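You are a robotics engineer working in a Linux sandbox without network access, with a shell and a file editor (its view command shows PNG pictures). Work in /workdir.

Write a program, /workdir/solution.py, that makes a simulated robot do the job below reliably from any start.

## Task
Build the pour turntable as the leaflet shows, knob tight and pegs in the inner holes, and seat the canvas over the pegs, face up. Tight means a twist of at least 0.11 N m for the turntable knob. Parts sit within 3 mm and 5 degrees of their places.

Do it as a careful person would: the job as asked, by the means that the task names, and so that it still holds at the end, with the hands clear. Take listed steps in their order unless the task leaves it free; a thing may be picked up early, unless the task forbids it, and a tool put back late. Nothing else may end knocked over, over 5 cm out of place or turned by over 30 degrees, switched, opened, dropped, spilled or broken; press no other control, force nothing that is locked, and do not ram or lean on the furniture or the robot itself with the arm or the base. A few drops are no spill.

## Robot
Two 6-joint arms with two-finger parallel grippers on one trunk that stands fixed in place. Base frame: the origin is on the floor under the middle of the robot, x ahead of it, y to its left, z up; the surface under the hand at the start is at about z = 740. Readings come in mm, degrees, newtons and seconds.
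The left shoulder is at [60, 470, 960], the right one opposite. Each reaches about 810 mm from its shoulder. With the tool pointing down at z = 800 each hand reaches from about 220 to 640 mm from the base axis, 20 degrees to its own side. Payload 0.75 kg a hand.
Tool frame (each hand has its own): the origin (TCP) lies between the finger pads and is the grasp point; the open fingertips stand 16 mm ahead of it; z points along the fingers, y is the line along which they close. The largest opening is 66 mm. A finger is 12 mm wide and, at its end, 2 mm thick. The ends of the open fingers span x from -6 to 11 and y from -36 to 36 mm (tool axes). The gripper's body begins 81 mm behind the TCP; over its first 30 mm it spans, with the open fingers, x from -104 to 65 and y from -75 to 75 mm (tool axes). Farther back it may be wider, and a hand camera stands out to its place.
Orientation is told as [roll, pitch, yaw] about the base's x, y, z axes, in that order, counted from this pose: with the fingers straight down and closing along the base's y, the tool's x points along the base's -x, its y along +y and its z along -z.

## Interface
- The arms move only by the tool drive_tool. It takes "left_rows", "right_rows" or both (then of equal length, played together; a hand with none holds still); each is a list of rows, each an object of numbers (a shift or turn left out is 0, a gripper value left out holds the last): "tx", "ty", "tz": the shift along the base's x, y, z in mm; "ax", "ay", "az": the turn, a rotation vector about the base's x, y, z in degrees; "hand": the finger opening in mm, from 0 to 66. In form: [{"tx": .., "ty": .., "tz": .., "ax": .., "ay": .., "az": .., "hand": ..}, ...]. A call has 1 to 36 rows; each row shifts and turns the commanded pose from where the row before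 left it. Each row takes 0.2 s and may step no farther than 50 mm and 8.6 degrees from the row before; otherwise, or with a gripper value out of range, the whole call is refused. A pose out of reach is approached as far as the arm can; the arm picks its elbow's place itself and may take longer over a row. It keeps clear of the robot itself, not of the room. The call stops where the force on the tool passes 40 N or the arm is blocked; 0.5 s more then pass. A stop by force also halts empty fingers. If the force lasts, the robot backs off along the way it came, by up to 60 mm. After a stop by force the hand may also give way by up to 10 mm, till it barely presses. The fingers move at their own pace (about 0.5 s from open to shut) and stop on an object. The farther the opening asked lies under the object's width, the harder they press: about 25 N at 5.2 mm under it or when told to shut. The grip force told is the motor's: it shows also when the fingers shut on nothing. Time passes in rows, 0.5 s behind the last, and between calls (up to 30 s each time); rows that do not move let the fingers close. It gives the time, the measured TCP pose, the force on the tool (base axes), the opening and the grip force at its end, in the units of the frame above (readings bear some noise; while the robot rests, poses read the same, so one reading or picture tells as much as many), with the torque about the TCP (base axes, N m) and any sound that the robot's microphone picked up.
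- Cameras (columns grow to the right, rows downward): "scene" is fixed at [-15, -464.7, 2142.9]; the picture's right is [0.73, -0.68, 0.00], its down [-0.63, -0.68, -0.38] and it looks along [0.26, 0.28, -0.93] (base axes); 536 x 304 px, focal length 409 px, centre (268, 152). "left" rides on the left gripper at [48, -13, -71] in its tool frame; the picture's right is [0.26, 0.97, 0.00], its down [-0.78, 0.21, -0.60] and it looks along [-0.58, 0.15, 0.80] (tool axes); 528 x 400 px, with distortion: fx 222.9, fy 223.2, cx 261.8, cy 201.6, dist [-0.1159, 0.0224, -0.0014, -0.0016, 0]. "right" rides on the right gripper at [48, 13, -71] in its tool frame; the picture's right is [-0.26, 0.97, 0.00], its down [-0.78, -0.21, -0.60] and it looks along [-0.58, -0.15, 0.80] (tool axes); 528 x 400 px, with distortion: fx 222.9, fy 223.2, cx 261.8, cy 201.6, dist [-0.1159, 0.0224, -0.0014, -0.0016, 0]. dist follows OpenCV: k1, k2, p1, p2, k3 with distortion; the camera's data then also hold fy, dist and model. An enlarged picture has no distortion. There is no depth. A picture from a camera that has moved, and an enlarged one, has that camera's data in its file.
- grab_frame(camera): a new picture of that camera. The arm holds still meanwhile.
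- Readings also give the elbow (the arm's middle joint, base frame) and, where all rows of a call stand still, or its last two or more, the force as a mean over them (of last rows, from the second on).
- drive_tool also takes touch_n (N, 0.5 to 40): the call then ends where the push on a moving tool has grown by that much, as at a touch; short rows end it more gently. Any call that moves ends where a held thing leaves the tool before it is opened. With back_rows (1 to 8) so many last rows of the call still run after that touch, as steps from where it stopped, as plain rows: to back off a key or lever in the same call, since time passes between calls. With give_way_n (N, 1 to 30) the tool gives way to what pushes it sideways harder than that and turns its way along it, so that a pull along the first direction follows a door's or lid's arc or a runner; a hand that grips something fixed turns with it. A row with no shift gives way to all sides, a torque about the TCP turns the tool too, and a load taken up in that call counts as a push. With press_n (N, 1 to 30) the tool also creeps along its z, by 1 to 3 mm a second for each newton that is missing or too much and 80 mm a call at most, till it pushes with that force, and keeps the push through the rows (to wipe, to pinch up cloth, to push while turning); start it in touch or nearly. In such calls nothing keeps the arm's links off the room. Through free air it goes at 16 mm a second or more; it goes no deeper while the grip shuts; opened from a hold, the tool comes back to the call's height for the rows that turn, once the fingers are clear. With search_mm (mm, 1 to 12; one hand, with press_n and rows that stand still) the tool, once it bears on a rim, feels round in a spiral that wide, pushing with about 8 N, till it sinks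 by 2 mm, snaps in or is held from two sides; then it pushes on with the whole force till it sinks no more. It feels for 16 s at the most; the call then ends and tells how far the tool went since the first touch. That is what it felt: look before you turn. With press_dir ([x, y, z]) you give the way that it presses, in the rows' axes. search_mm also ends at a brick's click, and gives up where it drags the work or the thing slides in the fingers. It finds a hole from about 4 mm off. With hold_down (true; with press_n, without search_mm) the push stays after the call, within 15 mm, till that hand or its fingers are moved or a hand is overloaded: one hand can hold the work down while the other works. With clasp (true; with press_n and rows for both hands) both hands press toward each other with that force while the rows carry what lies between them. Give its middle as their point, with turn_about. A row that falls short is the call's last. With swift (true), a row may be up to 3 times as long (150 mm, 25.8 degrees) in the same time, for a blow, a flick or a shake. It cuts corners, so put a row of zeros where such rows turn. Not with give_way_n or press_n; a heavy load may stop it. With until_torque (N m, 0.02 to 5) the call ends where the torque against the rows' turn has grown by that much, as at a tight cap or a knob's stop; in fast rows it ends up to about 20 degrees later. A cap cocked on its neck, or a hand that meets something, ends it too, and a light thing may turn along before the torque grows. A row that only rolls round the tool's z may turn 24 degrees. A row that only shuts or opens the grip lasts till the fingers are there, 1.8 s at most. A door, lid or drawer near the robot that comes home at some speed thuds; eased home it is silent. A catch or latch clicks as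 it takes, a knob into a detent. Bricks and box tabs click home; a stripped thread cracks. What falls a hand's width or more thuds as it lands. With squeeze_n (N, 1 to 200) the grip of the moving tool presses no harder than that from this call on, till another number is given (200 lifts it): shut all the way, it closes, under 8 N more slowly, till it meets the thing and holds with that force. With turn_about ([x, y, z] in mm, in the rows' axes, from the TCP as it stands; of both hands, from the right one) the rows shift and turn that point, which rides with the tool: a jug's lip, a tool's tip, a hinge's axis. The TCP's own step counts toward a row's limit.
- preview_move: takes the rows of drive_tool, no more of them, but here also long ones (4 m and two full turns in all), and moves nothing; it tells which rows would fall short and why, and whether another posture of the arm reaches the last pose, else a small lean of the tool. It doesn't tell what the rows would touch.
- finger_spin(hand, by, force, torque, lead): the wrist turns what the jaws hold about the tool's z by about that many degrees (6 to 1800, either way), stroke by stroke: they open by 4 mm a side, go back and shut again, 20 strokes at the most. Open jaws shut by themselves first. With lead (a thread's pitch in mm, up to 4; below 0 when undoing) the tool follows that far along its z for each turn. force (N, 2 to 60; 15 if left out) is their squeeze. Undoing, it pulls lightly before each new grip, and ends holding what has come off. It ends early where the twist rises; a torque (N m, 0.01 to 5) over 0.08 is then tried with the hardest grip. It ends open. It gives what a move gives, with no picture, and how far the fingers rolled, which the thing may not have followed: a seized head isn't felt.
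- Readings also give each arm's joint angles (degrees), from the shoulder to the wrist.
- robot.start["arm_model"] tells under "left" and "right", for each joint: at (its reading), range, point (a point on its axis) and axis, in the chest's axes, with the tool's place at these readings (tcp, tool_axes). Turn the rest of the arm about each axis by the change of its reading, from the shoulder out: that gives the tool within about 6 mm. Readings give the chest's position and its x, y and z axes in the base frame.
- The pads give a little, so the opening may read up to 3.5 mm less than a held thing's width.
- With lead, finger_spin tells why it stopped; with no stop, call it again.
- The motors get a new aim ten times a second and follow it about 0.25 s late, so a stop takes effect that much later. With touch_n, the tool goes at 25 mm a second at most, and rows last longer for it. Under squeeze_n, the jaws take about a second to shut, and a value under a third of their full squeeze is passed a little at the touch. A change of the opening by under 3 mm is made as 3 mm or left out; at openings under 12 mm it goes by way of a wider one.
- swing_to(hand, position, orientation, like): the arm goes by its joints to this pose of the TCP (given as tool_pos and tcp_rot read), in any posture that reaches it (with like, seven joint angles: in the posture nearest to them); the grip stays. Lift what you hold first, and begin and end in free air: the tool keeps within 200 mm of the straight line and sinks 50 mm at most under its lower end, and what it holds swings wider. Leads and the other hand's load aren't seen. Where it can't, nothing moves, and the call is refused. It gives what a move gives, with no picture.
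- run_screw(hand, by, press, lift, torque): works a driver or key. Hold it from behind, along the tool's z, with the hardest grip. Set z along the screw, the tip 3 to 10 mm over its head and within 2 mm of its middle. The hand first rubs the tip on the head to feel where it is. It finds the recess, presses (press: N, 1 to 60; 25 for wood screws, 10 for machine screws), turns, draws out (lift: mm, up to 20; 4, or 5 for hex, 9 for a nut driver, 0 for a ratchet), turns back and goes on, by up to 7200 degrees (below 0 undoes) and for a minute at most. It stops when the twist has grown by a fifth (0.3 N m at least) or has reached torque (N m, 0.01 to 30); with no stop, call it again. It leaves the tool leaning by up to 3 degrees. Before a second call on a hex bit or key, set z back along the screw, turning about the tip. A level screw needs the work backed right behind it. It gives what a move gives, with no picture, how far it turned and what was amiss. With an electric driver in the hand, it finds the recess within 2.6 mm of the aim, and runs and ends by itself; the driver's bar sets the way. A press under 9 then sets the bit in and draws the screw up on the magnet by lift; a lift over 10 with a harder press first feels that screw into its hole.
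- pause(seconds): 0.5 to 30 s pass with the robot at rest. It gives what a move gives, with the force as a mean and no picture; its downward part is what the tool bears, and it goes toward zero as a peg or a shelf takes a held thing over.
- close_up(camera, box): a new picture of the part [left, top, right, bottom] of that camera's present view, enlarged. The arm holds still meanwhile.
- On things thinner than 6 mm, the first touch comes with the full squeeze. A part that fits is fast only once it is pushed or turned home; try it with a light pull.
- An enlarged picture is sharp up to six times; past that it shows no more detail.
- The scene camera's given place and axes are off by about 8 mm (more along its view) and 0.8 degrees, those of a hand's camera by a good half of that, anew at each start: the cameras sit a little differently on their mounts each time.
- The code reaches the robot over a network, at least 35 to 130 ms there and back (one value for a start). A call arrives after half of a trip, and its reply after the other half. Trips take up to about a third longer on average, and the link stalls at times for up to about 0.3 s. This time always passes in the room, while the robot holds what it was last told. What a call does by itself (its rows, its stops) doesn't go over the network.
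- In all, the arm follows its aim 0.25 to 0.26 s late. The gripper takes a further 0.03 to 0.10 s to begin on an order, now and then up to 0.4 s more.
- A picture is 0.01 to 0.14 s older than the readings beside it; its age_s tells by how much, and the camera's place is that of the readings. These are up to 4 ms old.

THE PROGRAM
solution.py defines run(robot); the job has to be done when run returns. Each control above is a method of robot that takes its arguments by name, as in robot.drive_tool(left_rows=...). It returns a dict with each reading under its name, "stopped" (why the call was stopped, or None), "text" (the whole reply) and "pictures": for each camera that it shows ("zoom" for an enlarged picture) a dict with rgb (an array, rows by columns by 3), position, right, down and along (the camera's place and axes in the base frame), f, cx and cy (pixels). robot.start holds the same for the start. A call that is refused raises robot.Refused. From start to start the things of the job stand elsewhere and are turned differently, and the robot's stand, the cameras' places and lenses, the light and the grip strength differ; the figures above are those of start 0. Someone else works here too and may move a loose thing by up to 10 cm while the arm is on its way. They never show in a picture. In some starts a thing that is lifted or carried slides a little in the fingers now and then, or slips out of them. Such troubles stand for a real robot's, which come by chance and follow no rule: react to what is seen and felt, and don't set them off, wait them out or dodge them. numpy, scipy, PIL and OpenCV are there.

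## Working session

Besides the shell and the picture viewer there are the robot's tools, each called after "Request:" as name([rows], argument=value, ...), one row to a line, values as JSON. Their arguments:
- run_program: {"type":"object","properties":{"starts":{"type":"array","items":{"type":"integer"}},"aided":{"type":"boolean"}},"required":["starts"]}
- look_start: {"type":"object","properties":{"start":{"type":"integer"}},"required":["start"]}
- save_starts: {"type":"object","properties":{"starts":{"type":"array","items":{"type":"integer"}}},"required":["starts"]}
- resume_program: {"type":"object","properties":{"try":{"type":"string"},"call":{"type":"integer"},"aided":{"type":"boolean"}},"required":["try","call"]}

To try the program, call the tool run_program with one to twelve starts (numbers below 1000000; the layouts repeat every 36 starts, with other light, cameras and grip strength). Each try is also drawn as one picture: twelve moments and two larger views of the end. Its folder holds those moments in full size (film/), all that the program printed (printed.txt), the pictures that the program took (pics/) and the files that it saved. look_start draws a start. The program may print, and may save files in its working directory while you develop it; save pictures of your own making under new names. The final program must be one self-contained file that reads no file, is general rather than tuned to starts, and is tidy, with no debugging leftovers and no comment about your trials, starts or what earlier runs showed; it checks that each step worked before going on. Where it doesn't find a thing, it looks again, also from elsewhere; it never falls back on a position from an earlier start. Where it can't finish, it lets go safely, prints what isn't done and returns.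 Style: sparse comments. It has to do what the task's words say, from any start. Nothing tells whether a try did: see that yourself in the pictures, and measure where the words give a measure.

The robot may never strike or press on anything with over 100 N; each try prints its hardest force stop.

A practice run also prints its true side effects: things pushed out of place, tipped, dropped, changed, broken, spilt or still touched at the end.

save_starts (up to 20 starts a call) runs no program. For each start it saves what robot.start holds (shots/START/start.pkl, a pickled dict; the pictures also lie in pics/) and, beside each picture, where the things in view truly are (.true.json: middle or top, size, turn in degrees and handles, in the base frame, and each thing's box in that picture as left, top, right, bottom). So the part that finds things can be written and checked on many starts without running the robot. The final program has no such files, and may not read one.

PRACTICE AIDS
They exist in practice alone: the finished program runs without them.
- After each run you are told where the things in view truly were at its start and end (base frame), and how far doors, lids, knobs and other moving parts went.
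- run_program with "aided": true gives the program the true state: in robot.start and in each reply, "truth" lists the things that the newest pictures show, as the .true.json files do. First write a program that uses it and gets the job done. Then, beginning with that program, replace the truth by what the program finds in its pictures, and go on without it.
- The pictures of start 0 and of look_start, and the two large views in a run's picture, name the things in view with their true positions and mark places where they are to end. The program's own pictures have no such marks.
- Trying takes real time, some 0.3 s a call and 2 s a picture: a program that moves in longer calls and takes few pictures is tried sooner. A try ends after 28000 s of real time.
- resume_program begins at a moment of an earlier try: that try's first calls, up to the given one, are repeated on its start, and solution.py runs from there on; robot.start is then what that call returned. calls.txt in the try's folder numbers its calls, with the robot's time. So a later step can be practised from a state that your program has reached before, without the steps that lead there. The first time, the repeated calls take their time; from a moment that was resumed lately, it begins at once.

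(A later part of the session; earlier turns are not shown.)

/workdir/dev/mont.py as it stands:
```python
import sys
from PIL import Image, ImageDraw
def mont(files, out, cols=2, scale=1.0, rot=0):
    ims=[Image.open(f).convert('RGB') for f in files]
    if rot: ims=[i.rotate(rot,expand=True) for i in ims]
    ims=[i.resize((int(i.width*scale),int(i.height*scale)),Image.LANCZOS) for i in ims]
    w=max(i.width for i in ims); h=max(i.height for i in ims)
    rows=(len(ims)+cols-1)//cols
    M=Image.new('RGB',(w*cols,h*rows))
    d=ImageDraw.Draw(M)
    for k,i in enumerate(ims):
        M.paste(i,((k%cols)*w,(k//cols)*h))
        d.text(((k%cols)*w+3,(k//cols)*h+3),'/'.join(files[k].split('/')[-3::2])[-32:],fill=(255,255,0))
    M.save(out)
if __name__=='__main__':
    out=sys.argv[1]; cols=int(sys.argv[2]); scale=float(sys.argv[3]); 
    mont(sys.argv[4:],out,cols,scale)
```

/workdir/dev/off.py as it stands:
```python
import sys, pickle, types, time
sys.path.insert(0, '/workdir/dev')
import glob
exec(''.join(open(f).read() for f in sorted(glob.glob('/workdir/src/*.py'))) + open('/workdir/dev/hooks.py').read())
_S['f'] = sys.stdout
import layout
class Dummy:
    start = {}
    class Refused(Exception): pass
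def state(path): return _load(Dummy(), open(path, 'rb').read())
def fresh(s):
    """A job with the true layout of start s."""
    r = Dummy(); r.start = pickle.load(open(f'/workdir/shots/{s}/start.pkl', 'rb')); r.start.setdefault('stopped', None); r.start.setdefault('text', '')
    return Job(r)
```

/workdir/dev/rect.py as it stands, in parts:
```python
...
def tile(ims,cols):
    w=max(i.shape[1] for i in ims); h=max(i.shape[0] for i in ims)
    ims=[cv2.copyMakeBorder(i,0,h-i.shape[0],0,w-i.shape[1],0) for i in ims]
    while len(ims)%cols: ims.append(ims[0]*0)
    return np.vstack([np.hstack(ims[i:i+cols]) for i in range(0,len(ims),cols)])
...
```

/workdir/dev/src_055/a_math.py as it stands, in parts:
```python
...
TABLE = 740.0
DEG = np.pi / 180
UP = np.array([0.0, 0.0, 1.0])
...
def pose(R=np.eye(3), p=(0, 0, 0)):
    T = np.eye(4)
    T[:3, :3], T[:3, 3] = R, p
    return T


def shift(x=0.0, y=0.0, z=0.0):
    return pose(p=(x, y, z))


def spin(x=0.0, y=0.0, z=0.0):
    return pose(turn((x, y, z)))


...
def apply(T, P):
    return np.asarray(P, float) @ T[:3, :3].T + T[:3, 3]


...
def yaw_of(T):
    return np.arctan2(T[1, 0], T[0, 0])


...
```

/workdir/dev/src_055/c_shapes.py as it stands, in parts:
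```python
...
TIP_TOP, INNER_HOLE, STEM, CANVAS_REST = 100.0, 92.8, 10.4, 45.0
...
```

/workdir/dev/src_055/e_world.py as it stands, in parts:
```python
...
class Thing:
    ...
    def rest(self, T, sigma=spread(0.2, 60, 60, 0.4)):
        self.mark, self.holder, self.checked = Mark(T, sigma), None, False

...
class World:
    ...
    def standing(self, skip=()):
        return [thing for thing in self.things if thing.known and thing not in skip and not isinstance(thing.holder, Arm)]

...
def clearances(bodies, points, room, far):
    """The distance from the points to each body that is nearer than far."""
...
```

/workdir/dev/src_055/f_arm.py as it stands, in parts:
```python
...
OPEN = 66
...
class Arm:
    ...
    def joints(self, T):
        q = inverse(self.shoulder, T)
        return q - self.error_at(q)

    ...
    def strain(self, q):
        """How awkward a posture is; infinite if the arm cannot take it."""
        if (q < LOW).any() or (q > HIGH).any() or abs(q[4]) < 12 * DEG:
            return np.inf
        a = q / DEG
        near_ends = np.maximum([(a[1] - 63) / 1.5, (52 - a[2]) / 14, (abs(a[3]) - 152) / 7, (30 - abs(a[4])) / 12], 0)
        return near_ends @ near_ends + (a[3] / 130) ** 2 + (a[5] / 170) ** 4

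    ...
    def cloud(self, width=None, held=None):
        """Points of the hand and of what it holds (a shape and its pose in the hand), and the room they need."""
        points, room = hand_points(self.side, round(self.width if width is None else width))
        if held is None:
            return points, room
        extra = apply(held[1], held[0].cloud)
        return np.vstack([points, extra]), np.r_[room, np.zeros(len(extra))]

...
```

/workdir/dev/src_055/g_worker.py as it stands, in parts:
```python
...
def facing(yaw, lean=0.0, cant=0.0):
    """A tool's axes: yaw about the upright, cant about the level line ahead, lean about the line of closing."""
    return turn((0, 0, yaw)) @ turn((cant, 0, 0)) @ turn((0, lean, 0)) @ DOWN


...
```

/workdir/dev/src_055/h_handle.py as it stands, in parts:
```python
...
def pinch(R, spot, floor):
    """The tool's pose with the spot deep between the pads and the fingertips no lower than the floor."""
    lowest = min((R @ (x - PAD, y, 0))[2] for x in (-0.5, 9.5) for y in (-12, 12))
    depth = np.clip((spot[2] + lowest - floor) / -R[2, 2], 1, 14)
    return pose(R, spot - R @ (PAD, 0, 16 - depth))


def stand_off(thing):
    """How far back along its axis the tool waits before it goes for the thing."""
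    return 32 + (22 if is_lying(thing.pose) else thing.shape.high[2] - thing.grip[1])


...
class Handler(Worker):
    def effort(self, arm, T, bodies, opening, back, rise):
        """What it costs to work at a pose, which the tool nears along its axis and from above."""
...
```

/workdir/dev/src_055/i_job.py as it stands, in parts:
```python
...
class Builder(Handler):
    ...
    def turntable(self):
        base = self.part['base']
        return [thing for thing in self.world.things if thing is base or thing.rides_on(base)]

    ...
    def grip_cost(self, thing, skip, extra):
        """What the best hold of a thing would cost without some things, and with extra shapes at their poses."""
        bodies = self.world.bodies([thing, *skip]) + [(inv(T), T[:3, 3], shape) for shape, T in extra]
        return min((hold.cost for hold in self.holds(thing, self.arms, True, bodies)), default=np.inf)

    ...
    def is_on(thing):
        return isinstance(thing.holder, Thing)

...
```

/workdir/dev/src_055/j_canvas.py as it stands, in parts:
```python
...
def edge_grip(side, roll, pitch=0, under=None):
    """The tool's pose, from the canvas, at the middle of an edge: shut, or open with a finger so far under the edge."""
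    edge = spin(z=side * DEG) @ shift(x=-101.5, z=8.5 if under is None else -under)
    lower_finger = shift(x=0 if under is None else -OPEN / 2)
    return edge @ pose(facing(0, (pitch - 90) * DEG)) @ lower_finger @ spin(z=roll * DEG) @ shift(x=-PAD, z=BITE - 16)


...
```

```bash
cd /workdir && sed -n 213,430p src/g_worker.py
```

```text
        """Postures, with their costs, from which the camera sees the thing well."""
        bodies, found = self.world.bodies(), []
        for yaw, lean, off in itertools.product(range(0, 360, 30), (-30, -15, 0, 18), (28, 44, 60)):
            R, sight = facing(yaw * DEG, lean * DEG), np.array([-np.sin(off * DEG), 0.1 * arm.side, np.cos(off * DEG)])
            T = pose(R, thing.middle - R @ (distance * unit(sight) + arm.mount[:3, 3]))
            q = arm.joints(T)
            cost = arm.strain(q) + ((np.arccos(-(R @ unit(sight))[2]) / DEG - slant) / 16) ** 2
            if cost < 6 and self.room(arm, T, bodies, self.margin[arm] + 1, load=arm.load) >= self.margin[arm]:
                found.append((cost + 8 * (1 - self.shows(arm, q, thing, focus)), q))
        return found

    def go_view(self, arm, thing, distance, near=None, unlike=(), **aim):
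        """Go to a viewpoint near a posture and away from those that are given. False if there is none."""
        near = arm.want if near is None else near
        if not arm.held and arm.width < OPEN - 3:
            arm.fingers(OPEN)
        for distance in (distance, distance * 1.3, distance * 1.7):
            views = [(cost + 0.8 * norm(q - near) + sum(6 * np.exp(-2 * norm(q - old)) for old in unlike), q)
                     for cost, q in self.viewpoints(arm, thing, distance, **aim)]
            if views:
                self.go(arm, q=min(views, key=lambda view: view[0])[1])
                return True
        return False

    def calibrate(self, arm, visits):
        """Look at things from several sides, and at the fingers, until the arm's errors are known."""
        good, tried = 0, []
        for thing, distance in visits * 2:
            if good >= len(visits):
                break
            views = self.viewpoints(arm, thing, distance)
            if not views:
                continue
            apart = lambda q: min([norm((q - old) * (1, 1, 1, 2, 2, 1)) for old in tried] + [2.0])
            q = min(views, key=lambda view: view[0] - 2.5 * apart(view[1]))[1]
            self.go(arm, q=q, width=OPEN)
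            tried.append(q)
            sight = self.see(arm, thing, spread(0.3, 3 if thing.kind == 'canvas' else 0.1, 2, 0.5))
            if sight:
                self.learn(arm, thing, sight)
                good += 1
            if sum(view[0] is arm for view in self.world.finger_views) < 2:
                arm.fingers((56, 44)[len(tried) % 2])
                self.see_fingers(arm, 0.95 - 0.05 * len(tried))
            if not sight:
                thing.forget()
                self.search([thing])
        if good < 3 or not any(view[0] is arm for view in self.world.finger_views):
            raise Trouble(f'the {arm.name} hand camera could not be calibrated')
        self.margin[arm] = 20.0

    def scene_pictures(self):
        data = self.robot.start['pictures']['scene']
        full = np.array(data['rgb'].shape[1::-1], float)
        C = apply(inv(self.scene.camera()), [(x, y, TABLE) for x in range(170, 801, 20) for y in range(-700, 581, 20)])
        uv = C[:, :2] / C[:, 2:] * data['f'] + (data['cx'], data['cy'])
        uv = uv[((uv > 0) & (uv < full)).all(1)]
        size = full * min(data['f'] / C[:, 2].mean() / 0.62, 1)
        low, high = uv.min(0), uv.max(0)
        for corner in itertools.product(*map(np.linspace, low, high - size, np.ceil((high - low) / size / 0.97).astype(int))):
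            corner = np.clip(corner, 0, full - size)
            if ((uv > corner) & (uv < corner + size)).all(1).any():
                yield Picture(self.robot.close_up(camera='scene', box=np.r_[corner, corner + size].tolist())['pictures']['zoom'])

    def read_map(self, eye, q, pictures):
        """Place the loose things, and any that are missing, where the pictures show them."""
        camera = eye.camera(q)
        table = TableMap(pictures, camera)
        if eye is self.scene:
            self.table_top = table.seen

        def enter(thing, T):
            still_there = thing.mark is not None and norm(thing.middle[:2] - T[:2, 3]) < 9
            if not thing.known or eye is self.scene and not (still_there and thing.checked):
                thing.rest(T)
                thing.mark.eye = table.eye
                ray = unit(inv(T @ shift(z=LOOKS.get(thing.kind, (0,))[-1] / 2))[:3, :3] @ (T[:3, 3] - camera[:3, 3]))
                info = np.zeros((6, 6))
                info[3:, 3:] = (np.eye(3) - np.outer(ray, ray)) / (2.0 if thing.kind in LOOSE + ('base',) else 5.0) ** 2
                self.world.add_view(thing.mark, eye, q, inv(camera) @ T, info)

        leaflet = self.part['leaflet']
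        if leaflet.known:
            table.blank(leaflet.shape, leaflet.pose, 8, False)
        if self.part['hub'].holder is self.part['base']:
            table.masks['blue'] += table.masks['orange']
        for kind in LOOKS:
            if kind == 'hub':
                if not leaflet.known and (T := table.leaflet()) is not None:
                    enter(leaflet, T)
                    table.blank(leaflet.shape, leaflet.pose, 8, False)
                for thing in self.world.things:
                    if thing.holder is not None and thing.known:
                        table.blank(thing.shape, thing.pose, 6)
            if kind == 'collar':
                table.blank_clutter()
            if kind != 'peg':
                thing = self.part[kind]
                if thing.holder is None and (T := table.take(kind)) is not None:
                    enter(thing, T)
        pegs = [peg for peg in self.pegs if peg.holder is None]
        spots = [T for T in (table.take('peg') for _ in range(len(pegs) + len(self.duds))) if T is not None]
        spots = [T for T in spots if all(norm(T[:2, 3] - dud) > 12 for dud in self.duds)][:len(pegs)]
        distance = lambda peg, T: norm(peg.middle[:2] - T[:2, 3]) if peg.known else 25 if eye is not self.scene else 500
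        while spots:
            peg, k = min(itertools.product(pegs, range(len(spots))), key=lambda pair: distance(pair[0], spots[pair[1]]))
            enter(peg, spots.pop(k))
            pegs.remove(peg)
        self.world.adjust()
        self.place_battens()
        for thing in self.world.things:
            if thing.kind in LOOSE and thing.handled and not thing.known and self.part['base'].known:
                self.find_fallen(thing, TableMap(pictures, camera))

    def find_fallen(self, thing, table):
        """Look on the turntable for a thing that has been in the hands; each lead is followed once."""
        base = self.part['base']
        others = [(LOOKS.get(other.kind, LOOKS[thing.kind])[0], other.shape, other.pose) for other in self.world.standing()]
        spindle = ('white', Shape(base.shape.solids[2:]), base.pose)
        T = table.find_on_top(thing.kind, others + [spindle], base.middle)
        if T is not None and all(norm(T[:2, 3] - lead) > 10 for lead in thing.leads):
            thing.leads.append(T[:2, 3])
            thing.rest(T)
            thing.mark.eye = table.eye

    def place_battens(self):
        canvas = self.part['canvas']
        if canvas.mark and not self.part['battens'].checked:
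            self.part['battens'].rest(shift(*canvas.pose[:2, 3], TABLE))

    def survey(self):
        for arm in self.arms:
            self.go_park(arm)
        self.read_map(self.scene, None, list(self.scene_pictures()))

    def search(self, missing, by_hand=False):
        """Look for things with the scene camera, then with the hands from several places."""
        if not by_hand:
            self.survey()
        for arm, waist, out in ((self.right, 60, 0), (self.left, -55, 0), (self.right, 5, 0), (self.left, -10, 0),
                                (self.right, 35, 20), (self.left, -35, 20)):
            if all(thing.known for thing in missing):
                return
            if not arm.held:
                self.go(arm, q=np.array([waist, 10 + out, 80 - out, 0, 105, 0]) * DEG, width=OPEN)
                picture, q = arm.snap(np.array([(u, v, TABLE) for u in range(150, 800, 50) for v in range(-700, 600, 50)]), 0)
                self.read_map(arm, q, [picture])
        for thing in missing:
            if not thing.known:
                raise Trouble(f'the {thing.kind} is nowhere to be seen')

    def guesses(self, thing, wide):
        """Poses that a thing on the table may have, with their spreads."""
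        T, xy, bar = thing.pose, thing.middle[:2], 'arm' in thing.kind
        yaw = 3 if bar or is_lying(T) or thing.kind in ('hub', 'canvas') else 0.1
        if self.is_perched(thing, T):
            return [(T, spread(2, yaw, wide, 2))]
        found = [(T, spread(0.5, yaw, wide, 0.6))]
        if thing.checked and wide < 5:
            return found
        if thing.kind == 'hub':
            return [(T @ spin(z=a * DEG), spread(0.5, 12, wide, 0.6)) for a in (0, 30, 60)]
        if thing.kind == 'peg':
            found = [(shift(*xy, TABLE + 2.5), spread(1, 0.1, wide, 2.5))]
        elif is_lying(T):
            found.append((shift(*xy, TABLE) @ spin(z=yaw_of(T)), found[0][1]))
        if thing.kind in LOOSE:
            yaws = yaw_of(T) / DEG + np.array([90, 270]) if bar else np.arange(0, 360, 30)
            found += [(laid(thing, xy, a * DEG), spread(1, 3 if bar else 12, wide + 2, 0.6)) for a in yaws]
        return found

    def perches(self, thing):
        """Poses that a thing may have if it has come down on top of something, with their spreads."""
        eye, middle, found = thing.mark.eye, thing.middle, []
        lifted = lambda p, rise: p + (eye - p) * rise / (eye[2] - p[2])
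        if 'arm' in thing.kind:
            ends = apply(thing.pose, [(-125, 0, 6), (125, 0, 6)])
            for rises in itertools.product((0, 25, 50, 75, 100, 130), repeat=2):
                a, b = map(lifted, ends, rises)
                x, y, z = unit(b - a)
                T = shift(*(a + b) / 2) @ spin(z=np.arctan2(y, x)) @ spin(y=-np.arcsin(z))
                found += [(T @ spin(x=roll * DEG) @ shift(z=-6), spread(5, 3, 8, 6)) for roll in (0, 90, -90)]
        else:
            slack = spread(10 if thing.kind == 'hub' else 2, 0, 0, 4)
            found = [(shift(*lifted(middle, rise) - middle) @ T, sigma + slack)
                     for T, sigma in self.guesses(thing, 6) for rise in (22, 36, 50, 64, 80)]
        bodies = self.world.bodies([thing, self.part['platform']])
        gaps = [clearances(bodies, P, np.zeros(len(P)), 20).min() for P in (apply(T, thing.shape.cloud) for T, _ in found)]
        return [guess for guess, gap_ in zip(found, gaps) if abs(gap_) < 9]

    def inspect(self, thing):
        """Make sure where a thing on the table is, and its near neighbours; look for it if it is not there."""
        tried = []
        for attempt in range(6):
            if not thing.known:
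                self.search([thing], by_hand=attempt > 3)
            distance = {'base': 210, 'canvas': 260, 'hub': 190}.get(thing.kind, 200 if 'arm' in thing.kind else 160)
            arms = sorted(self.arms, key=lambda arm: norm(thing.middle - arm.shoulder) + 60 * arm.side)
            arm = next((arm for arm in arms if not arm.held and self.go_view(arm, thing, distance, unlike=tried)), None)
            if arm:
                tried.append(arm.want)
                sight = self.see(arm, thing, None, self.guesses(thing, 6))
                if sight is None and thing.handled and thing.kind in LOOSE and (perches := self.perches(thing)):
                    sight = self.see(arm, thing, None, perches, enough=0.7)
                if sight:
                    self.learn(arm, thing, sight, anew=thing.checked)
                    for other in self.world.standing([thing]):
                        if (other.kind in LOOSE and other.mark and not other.checked
                                and other.shape.solids and norm(apply(other.pose, other.shape.cloud) - thing.middle).min() < 75):
                            if sight := self.see(arm, other, None, self.guesses(other, 4)):
                                self.learn(arm, other, sight)
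                    return
            if thing.checked or attempt % 2:
                if thing.kind == 'peg' and not thing.checked and attempt > 1:
                    self.duds.append(thing.middle[:2])
                thing.forget()
        raise Trouble(f'the {thing.kind} could not be made out')
```

```bash
cd /workdir && grep -v "creep" runs/056_start28/log.txt | cut -c1-200 | sed -n 1,34p; cat src/e_world.py
```

```text
   0 attempt prepare t=0 real=0
   3  swing left
   4  swing right
   8  read_map base[469, 36] bear[524, -172] hub[632, -98] blue[441, -329] silv[687, -485] coll[517, -84] knob[676, -293] canv[561, 235] rack[382, 238] leaf[770, -136] peg[351, -43] peg[432, 242] peg[
   8  calibrate right
  10   see r base share 0.76 n 123 d 288 off 79.7 err [-2.5 -9.3 -3.3] tilt 1.4/0
  10   learn base [493.6  29.9 740. ] err [-46.4  22.9  -0. ] tilt 0.0/0
  12   see_fingers share 0.95 n 80 d 85 off 4.7 cam [-0.   0.1  0.  -0.1 -1.2  1. ]
  14   see r base share 0.81 n 175 d 238 off 8.2 err [-38.1  26.9   5.4] tilt 0.1/0
  14   learn base [502.5  38.3 739.9] err [-37.6  31.2  -0.1] tilt 0.1/0
  16   see_fingers share 0.98 n 80 d 85 off 0.9 cam [-0.1 -0.3 -0.2  0.4 -1.4  1.3]
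  18   see r base share 0.90 n 181 d 267 off 1.1 err [-36.2  31.5  -0.2] tilt 1.1/0
  18   learn base [505.   42.9 740. ] err [-35.   35.8  -0. ] tilt 0.1/0
  20   see r base share 0.87 n 175 d 222 off 1.4 err [-34.1  35.1  -0.3] tilt 0.5/0
  20   learn base [505.3  43.2 740. ] err [-34.7  36.2  -0. ] tilt 0.0/0
  22   see r base share 0.91 n 183 d 266 off 0.6 err [-34.9  36.5   0.3] tilt 0.2/0
  22   learn base [505.3  43.4 740. ] err [-34.7  36.4  -0. ] tilt 0.0/0
  22  calibrate right dq [ 3.9 -0.1 -0.6  1.7 -0.5 -1.5] sag [0.0, 0.05, -0.13, -0.16, 0.3, 0.0]
  22  calibrate left
  25   see l canvas share 0.91 n 190 d 288 off 38.4 err [5.6 8.4 5.8] yaw -3.2 tilt 4.0/0
  25   learn canvas [560.  198.5 785. ] err [ -5.  -11.5   0.5] yaw -3.0 tilt 0.1/0
  27   see_fingers share 0.97 n 80 d 83 off 2.8 cam [ 0.2 -0.2 -0.1 -0.2 -1.2  3.6]
  29   see l canvas share 0.88 n 193 d 280 off 5.1 err [-8.8 -8.4 -1.4] yaw -3.1 tilt 1.4/0
  29   learn canvas [559.9 197.8 785. ] err [ -5.1 -12.2   0.5] yaw -1.4 tilt 0.1/0
  31   see_fingers share 0.96 n 80 d 82 off 1.0 cam [-0.3 -0.1 -0.2 -0.5 -2.1  4.1]
  33   see l base share 0.65 n 174 d 317 off 51.8 err [-9.9 -8.4 -0.7] tilt 0.8/0
  33   learn base [530.8   0.6 739.9] err [-9.2 -6.2 -0.1] tilt 0.2/0
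  35   see l canvas share 0.98 n 177 d 281 off 0.8 err [ -5.  -10.9   1.1] yaw -1.3 tilt 0.4/0
  35   learn canvas [558.9 199.6 785.1] err [ -6.1 -10.4   0.6] yaw -0.9 tilt 0.2/0
  37   see l base share 0.90 n 174 d 263 off 2.2 err [-9.  -8.7 -1.2] tilt 0.4/0
  37   learn base [531.2  -1.6 739.9] err [-8.8 -8.5 -0.1] tilt 0.1/0
  37  calibrate left dq [ 0.2  0.2 -0.7 -4.   0.8 -1.6] sag [0.0, 0.01, -0.0, -0.07, -0.24, 0.0]
  42  read_map base[573, 42] bear[560, -166] hub[670, -94] blue[473, -325] silv[727, -485] coll[551, -78] knob[712, -288] canv[598, 245] rack[418, 248] leaf[811, -131] peg[384, -37] peg[468, 252] peg[
  42 attempt place_base t=81 real=57


# ---------------------------------------------------------------- what is known of the room

def spread(tilt, yaw, across, height):
    """Standard deviations about and along the room's axes, from degrees and mm."""
    return np.array([tilt * DEG, tilt * DEG, yaw * DEG, across, across, height])


def turned_cov(R, sigma):
    """Covariance, in the axes R, of standard deviations that are given in the outer axes."""
    A = np.kron(np.eye(2), R.T)
    return A @ np.diag(np.square(sigma)) @ A.T


class Mark:
    """A thing's pose on the table for as long as it stays put, with every view of it."""

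    def __init__(self, T, sigma):
        self.pose, self.first, self.cov = T, T, turned_cov(T[:3, :3], sigma)
        self.prior = np.linalg.inv(self.cov)
        self.views = []
        self.eye = T[:3, 3] + 2000 * UP  # if the height is wrong, the thing lies on the line to this point


class Thing:
    def __init__(self, kind):
        self.kind, self.shape, self.grip = kind, SHAPES[kind], GRIPS.get(kind)
        self.mark = self.holder = self.local = None
        self.checked = self.doubtful = self.handled = False
        self.bad_holds, self.leads = [], []

    @property
    def known(self):
        return self.holder.known if isinstance(self.holder, Thing) else bool(self.mark or self.holder)

    @property
    def pose(self):
        return self.mark.pose if self.holder is None else self.holder.pose @ self.local

    @property
    def middle(self):
        return apply(self.pose, (0, 0, min(self.shape.high[2] / 2, 35)))

    def rides_on(self, other):
        return self.holder is other or isinstance(self.holder, Thing) and self.holder.rides_on(other)

    def rest(self, T, sigma=spread(0.2, 60, 60, 0.4)):
        self.mark, self.holder, self.checked = Mark(T, sigma), None, False

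    def fix(self, holder, local):
        self.mark, self.holder, self.local = None, holder, local

    def forget(self):
        self.mark, self.holder, self.checked = None, None, False


class SceneCamera:
    name, sigma = 'scene', np.array([0.8 * DEG] * 3 + [8, 8, 14])

    def __init__(self, data):
        self.told = axes_pose(data['right'], data['down'], data['along'], data['position'])
        self.errors = np.zeros(6)

    def camera(self, q=None):
        return self.told @ step(self.errors)

    def twists(self, q):
        return frame_twists(self.camera())


def frame_twists(T):
    """The turn, and the shift at the room's origin, for each of a frame's six ways to move."""
    R = T[:3, :3].T
    return np.block([[R, np.cross(T[:3, 3], R)], [0 * R, R]])


class World:
    """The things' poses, and the errors of the arms and cameras, fitted to all views together."""

    def __init__(self, eyes):
        self.eyes, self.things, self.marks, self.finger_views = eyes, [], [], []
        ends = np.cumsum([len(eye.sigma) for eye in eyes])
        self.columns = {eye: np.arange(end - len(eye.sigma), end) for eye, end in zip(eyes, ends)}
        self.sigma = np.concatenate([eye.sigma for eye in eyes])
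        self.cov = np.diag(self.sigma ** 2)

    @staticmethod
    def slopes(eye, q, T):
        """How a pose T, as the eye sees it, changes with the eye's errors."""
        twists, R = eye.twists(q), T[:3, :3]
        return -np.c_[twists[:, :3] @ R, (np.cross(twists[:, :3], T[:3, 3]) + twists[:, 3:]) @ R].T

    def doubt(self, eye, q, T):
        J, k = self.slopes(eye, q, T), self.columns[eye]
        return J @ self.cov[np.ix_(k, k)] @ J.T

    def add_view(self, mark, eye, q, seen, info):
        if mark not in self.marks:
            self.marks.append(mark)
        mark.views.append((eye, q, seen, info))

    def adjust(self, rounds=3):
        n = len(self.sigma)
        for _ in range(rounds):
            H, g = np.zeros((n + 6 * len(self.marks),) * 2), np.zeros(n + 6 * len(self.marks))

            def add(k, J, miss, info):
                info = info / (1 + miss @ info @ miss / 25)
                H[np.ix_(k, k)] += J.T @ info @ J
                g[k] += J.T @ info @ miss

            H[:n, :n] = np.diag(self.sigma ** -2)
            g[:n] = np.concatenate([eye.errors for eye in self.eyes]) / self.sigma ** 2
            for arm, seen, info in self.finger_views:
                T = arm.pose
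                add(self.columns[arm][-6:], self.slopes(arm, arm.q, T)[:, -6:], gap(seen, inv(arm.camera()) @ T), info)
            for i, mark in enumerate(self.marks):
                k = n + 6 * i + np.arange(6)
                H[np.ix_(k, k)] += mark.prior
                g[k] += mark.prior @ gap(mark.first, mark.pose)
                for eye, q, seen, info in mark.views:
                    add(np.r_[self.columns[eye], k], np.c_[self.slopes(eye, q, mark.pose), np.eye(6)],
                        gap(seen, inv(eye.camera(q)) @ mark.pose), info)
            cov = np.linalg.inv(H)
            x = -cov @ g
            for eye in self.eyes:
                eye.errors = eye.errors + x[self.columns[eye]]
            for i, mark in enumerate(self.marks):
                k = slice(n + 6 * i, n + 6 * i + 6)
                mark.pose, mark.cov = mark.pose @ step(x[k]), cov[k, k]
        self.cov = cov[:n, :n]

    def standing(self, skip=()):
        return [thing for thing in self.things if thing.known and thing not in skip and not isinstance(thing.holder, Arm)]

    def bodies(self, skip=()):
        """What stands in the room, ready for clearances()."""
        return [(inv(thing.pose), thing.pose[:3, 3], thing.shape) for thing in self.standing(skip)]


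def clearances(bodies, points, room, far):
    """The distance from the points to each body that is nearer than far."""
    found = [far]
    low, high = points.min(0), points.max(0)
    for into, origin, shape in bodies:
        if norm(origin - np.clip(origin, low, high)) < shape.radius + far + 5:
            P = apply(into, points)
            near = ((P > shape.low - far - 5) & (P < shape.high + far + 5)).all(1)
            if near.any():
                found.append(min((solid.distance(P[near]) - room[near]).min() for solid in shape.solids))
    return np.minimum(found, far)
```

```bash
cd /workdir && sed -n '/^class Job/,$p' src/j_canvas.py | tail -n 110
```

```text
        return shift(*np.mean([apply(sight.pose, (0, 0, PEG_TOP)) for sight in sights], axis=0)) @ spin(z=yaw)

    def lower_canvas(self, goal):
        canvas, arm = self.part['canvas'], self.left
        for offset in ((0, 0), (1.5, 1.5), (-1.5, -1.5), (1.5, -1.5), (-1.5, 1.5)):
            self.carry(goal)
            for height in (22, 13, -2):
                self.watch_canvas()
                arm.creep(shift(*offset, height) @ goal @ inv(canvas.local), canvas.local[:3, 3], guided=9 * (height < 0), pace=2)
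                self.check_grip(arm)
            if max(misfit(self.watch_canvas(), goal)) < 3.5:
                for _ in range(3):
                    if misfit(canvas.pose, goal)[1] > 0.9:
                        arm.settle(shift(*(goal - canvas.pose)[:2, 3]) @ arm.pose, canvas.local[:3, 3])
                        self.watch_canvas()
                return
        raise Trouble('the canvas does not go down over the pegs')

    def seat_canvas(self):
        canvas, bar, arm = self.part['canvas'], self.part['blue arm'], self.left
        if not self.is_on(canvas):
            self.place_base()
            if not self.tight:
                self.tighten()
            self.inspect(canvas)
            self.edge = self.line_up()
        self.go_view(self.right, bar, 290, slant=10)
        self.right.stays = True
        for within in (1.9, 2.2, 2.7):
            self.lift_canvas()
            self.carry(self.edge.home)
            goal = self.measure_seat()
            self.lower_canvas(goal)
            canvas.fix(bar, inv(bar.pose) @ canvas.pose)
            arm.held = None
            arm.fingers(OPEN)
            arm.straight(canvas.pose @ edge_grip(self.edge.side, self.edge.roll, 14, 12), 5)
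            arm.straight(arm.tool(arm.want) @ shift(z=-60))
            height, aside = misfit(self.watch_canvas(), goal)
            if height < 3 and aside < within:
                return
        raise Trouble('the canvas does not lie flat and centred on the pegs')

    def lay_canvas_back(self):
        canvas, arm, edge = self.part['canvas'], self.left, self.edge
        self.carry(canvas.pose)
        self.carry(edge.home)
        arm.straight(edge.home @ edge_grip(edge.side, edge.roll, edge.pitch, 4), 3)
        canvas.rest(edge.home)
        self.release(arm, OPEN, 70)

    def empty_hands(self):
        """Put down whatever a step that went wrong has left in the hands."""
        for arm in self.arms:
            thing = arm.held
            if thing is self.part['canvas']:
                self.lay_canvas_back()
            elif thing:
                bodies, spots = self.world.bodies(), self.free_spots(thing, [arm])
                costs = [cost + self.effort(arm, T @ inv(thing.local), bodies, arm.opening, 30, 45) for cost, T in spots]
                fits = min(costs, default=np.inf) < np.inf
                self.set_down(arm, spots[np.argmin(costs)][1] if fits else arm.source @ thing.local)
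        if self.right.stays:
            self.right.stays = False
            self.go_park(self.right)

    def attempt(self, step, tries):
        """Repeat a step until it has worked."""
        for left in reversed(range(tries)):
            try:
                self.empty_hands()
                return step()
            except (Trouble, self.robot.Refused, np.linalg.LinAlgError) as trouble:
                if not left:
                    raise
                print(f'Trying again: {trouble}.')
                self.left.adrift = self.right.adrift = True

    def steps(self):
        return ([('looking the table over', self.prepare, 3), ('placing the base', self.place_base, 6),
                 ('laying things ready', self.lay_ready, 2)]
                + [(f'fitting the {kind}', functools.partial(self.stack, kind), 6) for kind in STACK if kind != 'knob']
                + [('tightening the knob', self.tighten, 6), ('setting the pegs', self.set_pegs, 12),
                   ('seating the canvas', self.seat_canvas, 6)])

    def let_go(self, arm):
        """Lower what the hand holds until something bears it, and open the fingers."""
        if arm.held:
            arm.creep(shift(z=TABLE - arm.pose[2, 3]) @ arm.pose, PINCH, pace=4)
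            self.release(arm, OPEN, 50)

    def finish(self):
        """Let go of everything and take the hands out of the way."""
        actions = [functools.partial(action, arm) for action in (self.let_go, self.go_park) for arm in self.arms]
        for action in [self.empty_hands] * 2 + actions:
                action()


def run(robot):
    job = Job(robot)
    steps = job.steps()
    try:
        while steps:
            job.attempt(*steps[0][1:])
            steps.pop(0)
        print('The turntable is built and the canvas is seated.')
    except Exception as trouble:
        print(f'Stopped: {trouble}. Not done: {", ".join(name for name, _, _ in steps)}.')
    job.finish()
```

```bash
cd /workdir && ls runs/056_start25/state_* | tail -20 | tr '\n' ' '; grep -n "TROUBLE" -B14 runs/056_start25/log.txt | grep -v creep | cut -c1-190 | sed -n 1,18p; grep -n "attempt" runs/056_start25/log.txt | head -12
```

```text
runs/056_start25/state_0257.bin runs/056_start25/state_0315.bin runs/056_start25/state_0369.bin runs/056_start25/state_0426.bin runs/056_start25/state_0528.bin runs/056_start25/state_0581.bin runs/056_start25/state_0687.bin runs/056_start25/state_0759.bin runs/056_start25/state_0763.bin runs/056_start25/state_0773.bin runs/056_start25/state_0783.bin runs/056_start25/state_0793.bin runs/056_start25/state_0803.bin runs/056_start25/state_0813.bin runs/056_start25/state_0823.bin runs/056_start25/state_0833.bin runs/056_start25/state_0843.bin runs/056_start25/state_0853.bin runs/056_start25/state_0863.bin runs/056_start25/state_0874.bin 249- 763   plan peg none
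250- 763   plan peg none
251- 763   plan peg none
252- 763   plan peg none
253- 763   plan peg none
254- 763   plan peg none
255- 763   plan peg none
256- 763   plan peg none
257- 763   plan peg none
258- 763   plan peg none
259- 763   make_room peg
260- 763   make_room -> False
261- 763   move_aside peg
262- 763    plan peg none
263: 763    TROUBLE the peg cannot be reached
--
274- 773   plan peg none
275- 773   plan peg none
1:   0 attempt prepare t=0 real=0
34:  46 attempt place_base t=82 real=59
49:  69 attempt lay_ready t=124 real=80
51:  69 attempt ('bearing',) t=124 real=80
67: 139 attempt ('hub',) t=195 real=131
87: 257 attempt ('blue arm',) t=332 real=253
104: 315 attempt ('silver arm',) t=390 real=303
116: 369 attempt ('collar',) t=451 real=358
132: 426 attempt tighten t=517 real=436
163: 528 attempt set_pegs t=723 real=685
```

```bash
cd /workdir && cat > dev/t60.py <<'E'
exec(open('/workdir/dev/off.py').read())
job = state('/workdir/runs/056_start25/state_0759.bin')
peg = [p for p in job.pegs if not job.is_on(p)][0]
for t in job.world.standing():
    if t.holder is None: print(t.kind, t.pose[:3,3], round(yaw_of(t.pose)/DEG))
print('peg', peg.pose[:3,3], peg.checked)
peg.rest(shift(627,77,TABLE)); peg.checked=True
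bodies = job.world.bodies([peg]); names=[t.kind for t in job.world.standing([peg])]
res=[]
arm=job.left
for height,floor in ((25,17),(30,24)):
  for yaw, lean, cant in itertools.product(range(0,360,5), range(-64,65,4), (0,)):
    T = peg.pose @ pinch(facing(yaw*DEG, lean*DEG, cant*DEG), height*UP, floor)
    st = max(arm.strain(arm.joints(P)) for P in (T, T@shift(z=-stand_off(peg)), shift(z=45)@T))
    if st==np.inf: continue
    pts, room = arm.cloud(33)
    P = np.vstack([apply(X, pts) for X in (T, T@shift(z=-30), T@shift(z=-59))])
    g = [(clearances([b], P, np.tile(room,3), 15).min(), n) for b,n in zip(bodies,names)]
    res.append((min(g), height, yaw, lean, cant, round(st,1), (arm.joints(T)/DEG).round()))
res.sort(key=lambda r:-r[0][0])
for r in res[:14]: print(f'{r[0][0]:.1f}', r[0][1], *r[1:])
E
python3 dev/t60.py
```

```text
base [440.6 -74.7 740. ] 0
canvas [565.  208.2 785. ] 0
battens [563.3 209.8 740. ] 0
rack [383.8 208.3 740. ] -90
leaflet [758. -62. 740.] 0
platform [  0.   0. 740.] 0
peg [628.3  77.2 740. ] 0
peg [628.3  77.2 740. ] False
-5.4 canvas 30 0 -40 0 4.9 [-42.  66.  41.  35.  47. -60.]
-5.5 canvas 30 185 48 0 4.3 [-44.  66.  47.  51.  45. 100.]
-6.3 blue arm 30 5 -52 0 3.8 [-45.  66.  48.  58.  45. -86.]
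-6.4 canvas 30 160 28 0 5.6 [-37.  66.  38.   9.  50. 159.]
-6.4 canvas 30 130 28 0 5.9 [ -32.   66.   38.  -12.   50. -156.]
-6.4 canvas 30 135 28 0 3.6 [ -32.   65.   40.   -9.   48. -163.]
-6.5 canvas 30 345 -32 0 3.8 [-38.  66.  39.  15.  47. -31.]
-6.5 canvas 30 340 -32 0 1.3 [-37.  64.  42.  12.  44. -23.]
-6.5 canvas 30 335 -32 0 0.5 [-36.  63.  43.   8.  42. -15.]
-6.5 canvas 30 330 -32 0 0.4 [-35.  63.  44.   3.  41.  -7.]
-6.5 canvas 30 325 -32 0 0.3 [-34.  63.  45.  -1.  41.   2.]
-6.5 canvas 30 320 -32 0 0.4 [-33.  63.  44.  -6.  41.  10.]
-6.5 canvas 30 305 -32 0 4.3 [-30.  66.  39. -18.  47.  33.]
-6.5 canvas 30 315 -32 0 0.5 [-32.  64.  43. -11.  42.  19.]
```

```bash
cd /workdir && cat > dev/t61.py <<'E'
exec(open('/workdir/dev/off.py').read())
job = state('/workdir/runs/056_start25/state_0759.bin')
peg = [p for p in job.pegs if not job.is_on(p)][0]
peg.rest(shift(627,77,TABLE)); peg.checked=True
skip=[peg]+[t for t in job.turntable() if t.kind in ('blue arm','silver arm','peg')]
bodies = job.world.bodies(skip); names=[t.kind for t in job.world.standing(skip)]
arm=job.left
for label,height,floor,op,cants in (('pin',39,35.5,18,(0,)),('pin',39,35.5,18,(-20,-10,10,20)),('body',30,24,33,(-12,12)),('body',30,24,37,(-24,24)),('body',23,12,44,(-36,36))):
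  res=[]
  for yaw, lean, cant in itertools.product(range(0,360,5), range(-64,65,4), cants):
    T = peg.pose @ pinch(facing(yaw*DEG, lean*DEG, cant*DEG), height*UP, floor)
    st = max(arm.strain(arm.joints(P)) for P in (T, T@shift(z=-stand_off(peg)), shift(z=45)@T))
    if st==np.inf: continue
    pts, room = arm.cloud(op)
    P = np.vstack([apply(X, pts) for X in (T, T@shift(z=-5), T@shift(z=-30), T@shift(z=-59))])
    g = [(clearances([b], P, np.tile(room,4), 15).min(), n) for b,n in zip(bodies,names)]
    res.append((min(g), yaw, lean, cant, round(st,1), (arm.joints(T)/DEG).round()))
  res.sort(key=lambda r:-r[0][0]+r[4]/2)
  print(label, cants)
  for r in res[:5]: print(f'  {r[0][0]:.1f}', r[0][1], *r[1:])
E
python3 dev/t61.py; sed -n 1,106p src/j_canvas.py
```

```text
pin (0,)
  2.8 canvas 355 -36 0 1.4 [-40.  64.  41.  26.  48. -48.]
  2.1 canvas 0 -44 0 0.2 [-42.  63.  48.  42.  43. -68.]
  2.5 canvas 185 48 0 1.1 [-45.  64.  48.  51.  46. 100.]
  2.3 canvas 5 -52 0 0.9 [-45.  64.  50.  58.  45. -85.]
  2.4 canvas 5 -48 0 1.6 [-44.  65.  46.  50.  46. -78.]
pin (-20, -10, 10, 20)
  6.7 canvas 15 -40 -10 3.7 [-42.  66.  41.  37.  50. -80.]
  5.1 canvas 300 -24 20 0.8 [-37.  63.  41.   9.  46.  23.]
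  5.0 canvas 295 -24 20 0.6 [-36.  62.  43.   5.  44.  31.]
  5.4 canvas 305 -24 20 1.8 [-38.  64.  39.  13.  48.  16.]
  4.6 canvas 290 -24 20 0.5 [-35.  62.  44.   1.  44.  39.]
body (-12, 12)
  -3.9 canvas 345 -40 12 1.3 [-42.  64.  45.  38.  44. -44.]
  -4.3 canvas 305 -28 12 0.7 [-35.  64.  42.  -0.  44.  23.]
  -4.2 canvas 300 -28 12 0.8 [-34.  64.  42.  -4.  44.  32.]
  -4.3 canvas 310 -28 12 1.1 [-35.  64.  41.   4.  45.  15.]
  -4.2 canvas 295 -28 12 1.2 [-33.  64.  41.  -8.  45.  40.]
body (-24, 24)
  3.1 canvas 280 -16 24 4.9 [-36.  66.  37.   6.  49.  44.]
  1.5 canvas 105 16 -24 2.4 [ -36.   65.   40.    9.   48. -143.]
  0.2 canvas 115 20 -24 1.1 [ -37.   63.   44.   14.   45. -155.]
  1.8 canvas 110 16 -24 4.9 [ -37.   66.   38.   12.   51. -149.]
  0.5 canvas 120 20 -24 2.3 [ -38.   64.   41.   17.   48. -162.]
body (-36, 36)
  -3.4 canvas 105 12 -36 1.5 [ -40.   64.   47.   31.   42. -160.]
  -6.4 canvas 100 8 -36 3.4 [ -40.   65.   44.   30.   45. -154.]
  -7.6 canvas 275 -8 36 2.4 [-40.  65.  44.  27.  42.  32.]
  -9.7 canvas 105 16 -36 1.0 [ -39.   61.   53.   30.   35. -160.]
  -10.7 canvas 90 8 -36 0.6 [ -38.   62.   51.   24.   36. -142.]


# ---------------------------------------------------------------- the canvas

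# The pegs' shoulders over the arms' undersides; the canvas's height on its way; how far the fingers reach under it.
PEG_TOP, CARRY, BITE = 36.0, 140.0, 32.0
PINS = np.array([(s, t, 0) for s, t in SIGNS]) * INNER_HOLE / np.sqrt(2)
EdgeHold = collections.namedtuple('EdgeHold', 'cost side roll pitch home goal')


def edge_grip(side, roll, pitch=0, under=None):
    """The tool's pose, from the canvas, at the middle of an edge: shut, or open with a finger so far under the edge."""
    edge = spin(z=side * DEG) @ shift(x=-101.5, z=8.5 if under is None else -under)
    lower_finger = shift(x=0 if under is None else -OPEN / 2)
    return edge @ pose(facing(0, (pitch - 90) * DEG)) @ lower_finger @ spin(z=roll * DEG) @ shift(x=-PAD, z=BITE - 16)


def carried(T):
    return shift(*T[:2, 3], TABLE + CARRY) @ spin(z=yaw_of(T))


def misfit(T, goal):
    """How far the canvas is from its seat: in height at the worst peg, and sideways."""
    off = apply(inv(goal) @ T, PINS)
    return np.abs(off[:, 2]).max(), norm(off.mean(0)[:2])


class Job(Builder):
    """The left hand carries the canvas by an edge while the right hand's camera watches from above."""

    edge = None

    def canvas_plan(self):
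        """The best EdgeHold for carrying the canvas level from where it is onto the pegs."""
        canvas, arm, best = self.part['canvas'], self.left, EdgeHold(25, *[None] * 5)
        bodies = self.world.bodies([canvas])
        for side, roll, pitch in itertools.product(range(0, 360, 90), (-90, 90), (14, 20)):
            tool, grip = canvas.pose @ edge_grip(side, roll, pitch, 4), edge_grip(side, roll)
            cost = self.effort(arm, tool, bodies, OPEN, 70, 0) + (pitch - 14) / 4
            for quarter in range(4) if cost < best.cost else ():
                goal = self.part['blue arm'].pose @ shift(z=PEG_TOP) @ spin(z=(45 + 90 * quarter) * DEG)
                way = between(carried(canvas.pose) @ grip, carried(goal) @ grip, 9)
                joints = np.array([arm.joints(T) for T in [tool] + way])
                total = (cost + max(map(arm.strain, joints)) + self.effort(arm, goal @ grip, bodies, OPEN, 3, 30)
                         + self.effort(arm, goal @ edge_grip(side, roll, 14, 12), bodies, OPEN, 60, 0))
                if (total < best.cost and np.abs(np.diff(joints, axis=0)).max() < 50 * DEG
                        and min(self.room(arm, T, bodies, 20, 17, (canvas.shape, inv(grip))) for T in way) > 10):
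                    best = EdgeHold(total, side, roll, pitch, canvas.pose, goal)
        return None if best.goal is None else best

    def line_up(self):
        """Turn the cross until the canvas can be brought onto it."""
        for _ in range(4):
            edge, angle = self.best_turn(self.canvas_plan, (0, 10, -10, 20, -20, 30, -30, 40, -40))
            if edge is None:
                break
            if not angle:
                return edge
            self.turn_table(angle)
        raise Trouble('there is no way to carry the canvas to the pegs')

    def lift_canvas(self):
        canvas, arm, edge = self.part['canvas'], self.left, self.edge
        opened, grip = edge_grip(edge.side, edge.roll, edge.pitch, 4), edge_grip(edge.side, edge.roll)
        for back in (110, 60):
            self.go(arm, canvas.pose @ opened @ shift(z=-back), width=OPEN)
            sight = self.see(arm, canvas, spread(1, 1, 2, 2))
            if sight is None or norm(gap(canvas.pose, sight.pose)[3:]) > 15:
                canvas.checked = False
                raise Trouble('the canvas is no longer where it was')
            if canvas.mark:
                self.learn(arm, canvas, sight)
        T = sight.pose @ opened
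        if arm.creep(T, PINCH, T[:3, 2], pace=4) > 5 or not 9 < arm.fingers(0) < 20:
            self.release(arm, OPEN, 70)
            canvas.checked = False
            raise Trouble('the fingers did not get hold of the canvas')
        canvas.fix(arm, inv(grip))
        arm.held, arm.grip = canvas, 12
        self.carry(sight.pose, 5)

    def carry(self, T, pace=8):
        """Take the canvas to the height for carrying, above pose T."""
        arm = self.left
        moved = arm.straight(carried(T) @ inv(arm.held.local), pace)
        self.check_grip(arm)
        if not moved:
            raise Trouble(f'the left hand was stopped: {arm.stopped}')

    def watch_canvas(self):
        canvas = self.part['canvas']
        for slack in (1, 3):
            if sight := self.see(self.right, canvas, spread(2, 2, 3, 4) * slack):
                canvas.local = inv(canvas.holder.pose) @ sight.pose
                return sight.pose
        raise Trouble('the canvas cannot be made out')

    def measure_seat(self):
        """The canvas's place on the pegs, as the right hand's camera has it."""
        sights = [self.see(self.right, self.part[kind], spread(1, 3, 1.5, 0.6)) for kind in ('blue arm', 'silver arm')]
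        if not all(sights):
            self.part['base'].checked = False
            raise Trouble('the turntable is no longer as it was')
        yaw = yaw_of(self.edge.goal)
        yaw += np.mean([wrap(yaw_of(sight.pose) - yaw - np.pi / 4, np.pi / 2) for sight in sights])
        return shift(*np.mean([apply(sight.pose, (0, 0, PEG_TOP)) for sight in sights], axis=0)) @ spin(z=yaw)
```

```bash
cd /workdir && cat > dev/t62.py <<'E'
exec(open('/workdir/dev/off.py').read())
job = state('/workdir/runs/056_start25/state_0759.bin')
peg = [p for p in job.pegs if not job.is_on(p)][0]
canvas=job.part['canvas']; arm=job.left
peg.rest(shift(627,77,TABLE)); peg.checked=True
skip=[canvas,*job.turntable()]
print('without', job.grip_cost(peg, skip, []), job.grip_cost(peg,[canvas],[]))
bodies = job.world.bodies([canvas])
b=job.part['battens'].pose
for near, far in ((0,0),(15,15),(20,20),(0,40),(10,40),(15,45),(20,45),(10,50)):
    home = shift(b[0,3], b[1,3]+(near+far)/2, TABLE+CANVAS_REST) @ spin(z=(far-near)/203)
    t=time.time()
    e=[round(job.effort(arm, home @ edge_grip(0, roll, pitch, 4), bodies, OPEN, 70, 0),1) for roll in (-90,90) for pitch in (14,20)]
    print(near, far, round(job.grip_cost(peg, skip, [(canvas.shape, home)]),1), round(job.grip_cost(peg, [canvas], [(canvas.shape, home)]),1), e, round(time.time()-t,1))
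E
python3 dev/t62.py; grep -h "canvas" runs/053_start15*/log.txt | grep -i "see l" | head -3; ls runs/055_start25/pics | tail -3
```

```text
without 1.4680926082086452 1.4680926082086452
0 0 inf inf [inf, np.float64(5.3), inf, np.float64(5.1)] 0.5
15 15 12.5 inf [inf, np.float64(9.0), inf, np.float64(6.1)] 0.5
20 20 10.6 inf [inf, np.float64(9.6), inf, np.float64(8.5)] 0.5
0 40 12.1 inf [inf, np.float64(5.1), inf, np.float64(5.6)] 0.5
10 40 7.8 9.0 [inf, np.float64(5.7), inf, np.float64(4.9)] 0.5
15 45 5.6 6.8 [inf, np.float64(7.6), inf, np.float64(5.4)] 0.5
20 45 4.7 5.6 [inf, np.float64(9.1), inf, np.float64(7.4)] 0.5
10 50 5.5 6.7 [inf, np.float64(5.5), inf, np.float64(4.9)] 0.5
  27   see l canvas share 0.94 n 181 d 290 off 14.9 err [-2.2  2.4 14.5] yaw -1.9 tilt 1.5/0
  31   see l canvas share 0.99 n 155 d 271 off 4.8 err [-3.1 -3.5 -1. ] yaw -1.9 tilt 0.7/0
  37   see l canvas share 0.91 n 184 d 274 off 0.9 err [-5.5 -0.3  1. ] yaw -0.2 tilt 0.3/0
984_zoom.png
986_zoom.json
986_zoom.png
```

```bash
cd /workdir && ls runs/056_start25/ov | grep -i "canvas.*jpg" | head; ls runs/056_start25/ov | grep "07[0-9][0-9]_peg.jpg" | tail -4; ls runs/053_start160/ov | grep "canvas.jpg"
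```

```text
0027_canvas.jpg
0031_canvas.jpg
0037_canvas.jpg
0763_peg.jpg
0773_peg.jpg
0783_peg.jpg
0793_peg.jpg
0025_canvas.jpg
0029_canvas.jpg
0035_canvas.jpg
0813_canvas.jpg
0837_canvas.jpg
0839_canvas.jpg
0863_canvas.jpg
0869_canvas.jpg
0875_canvas.jpg
0883_canvas.jpg
0886_canvas.jpg
0890_canvas.jpg
```

```bash
cd /workdir && python3 dev/mont.py /tmp/m.png 3 0.55 runs/056_start25/ov/0763_peg.jpg runs/056_start25/ov/0037_canvas.jpg runs/053_start160/ov/0839_canvas.jpg
```

```text
(no output)
```

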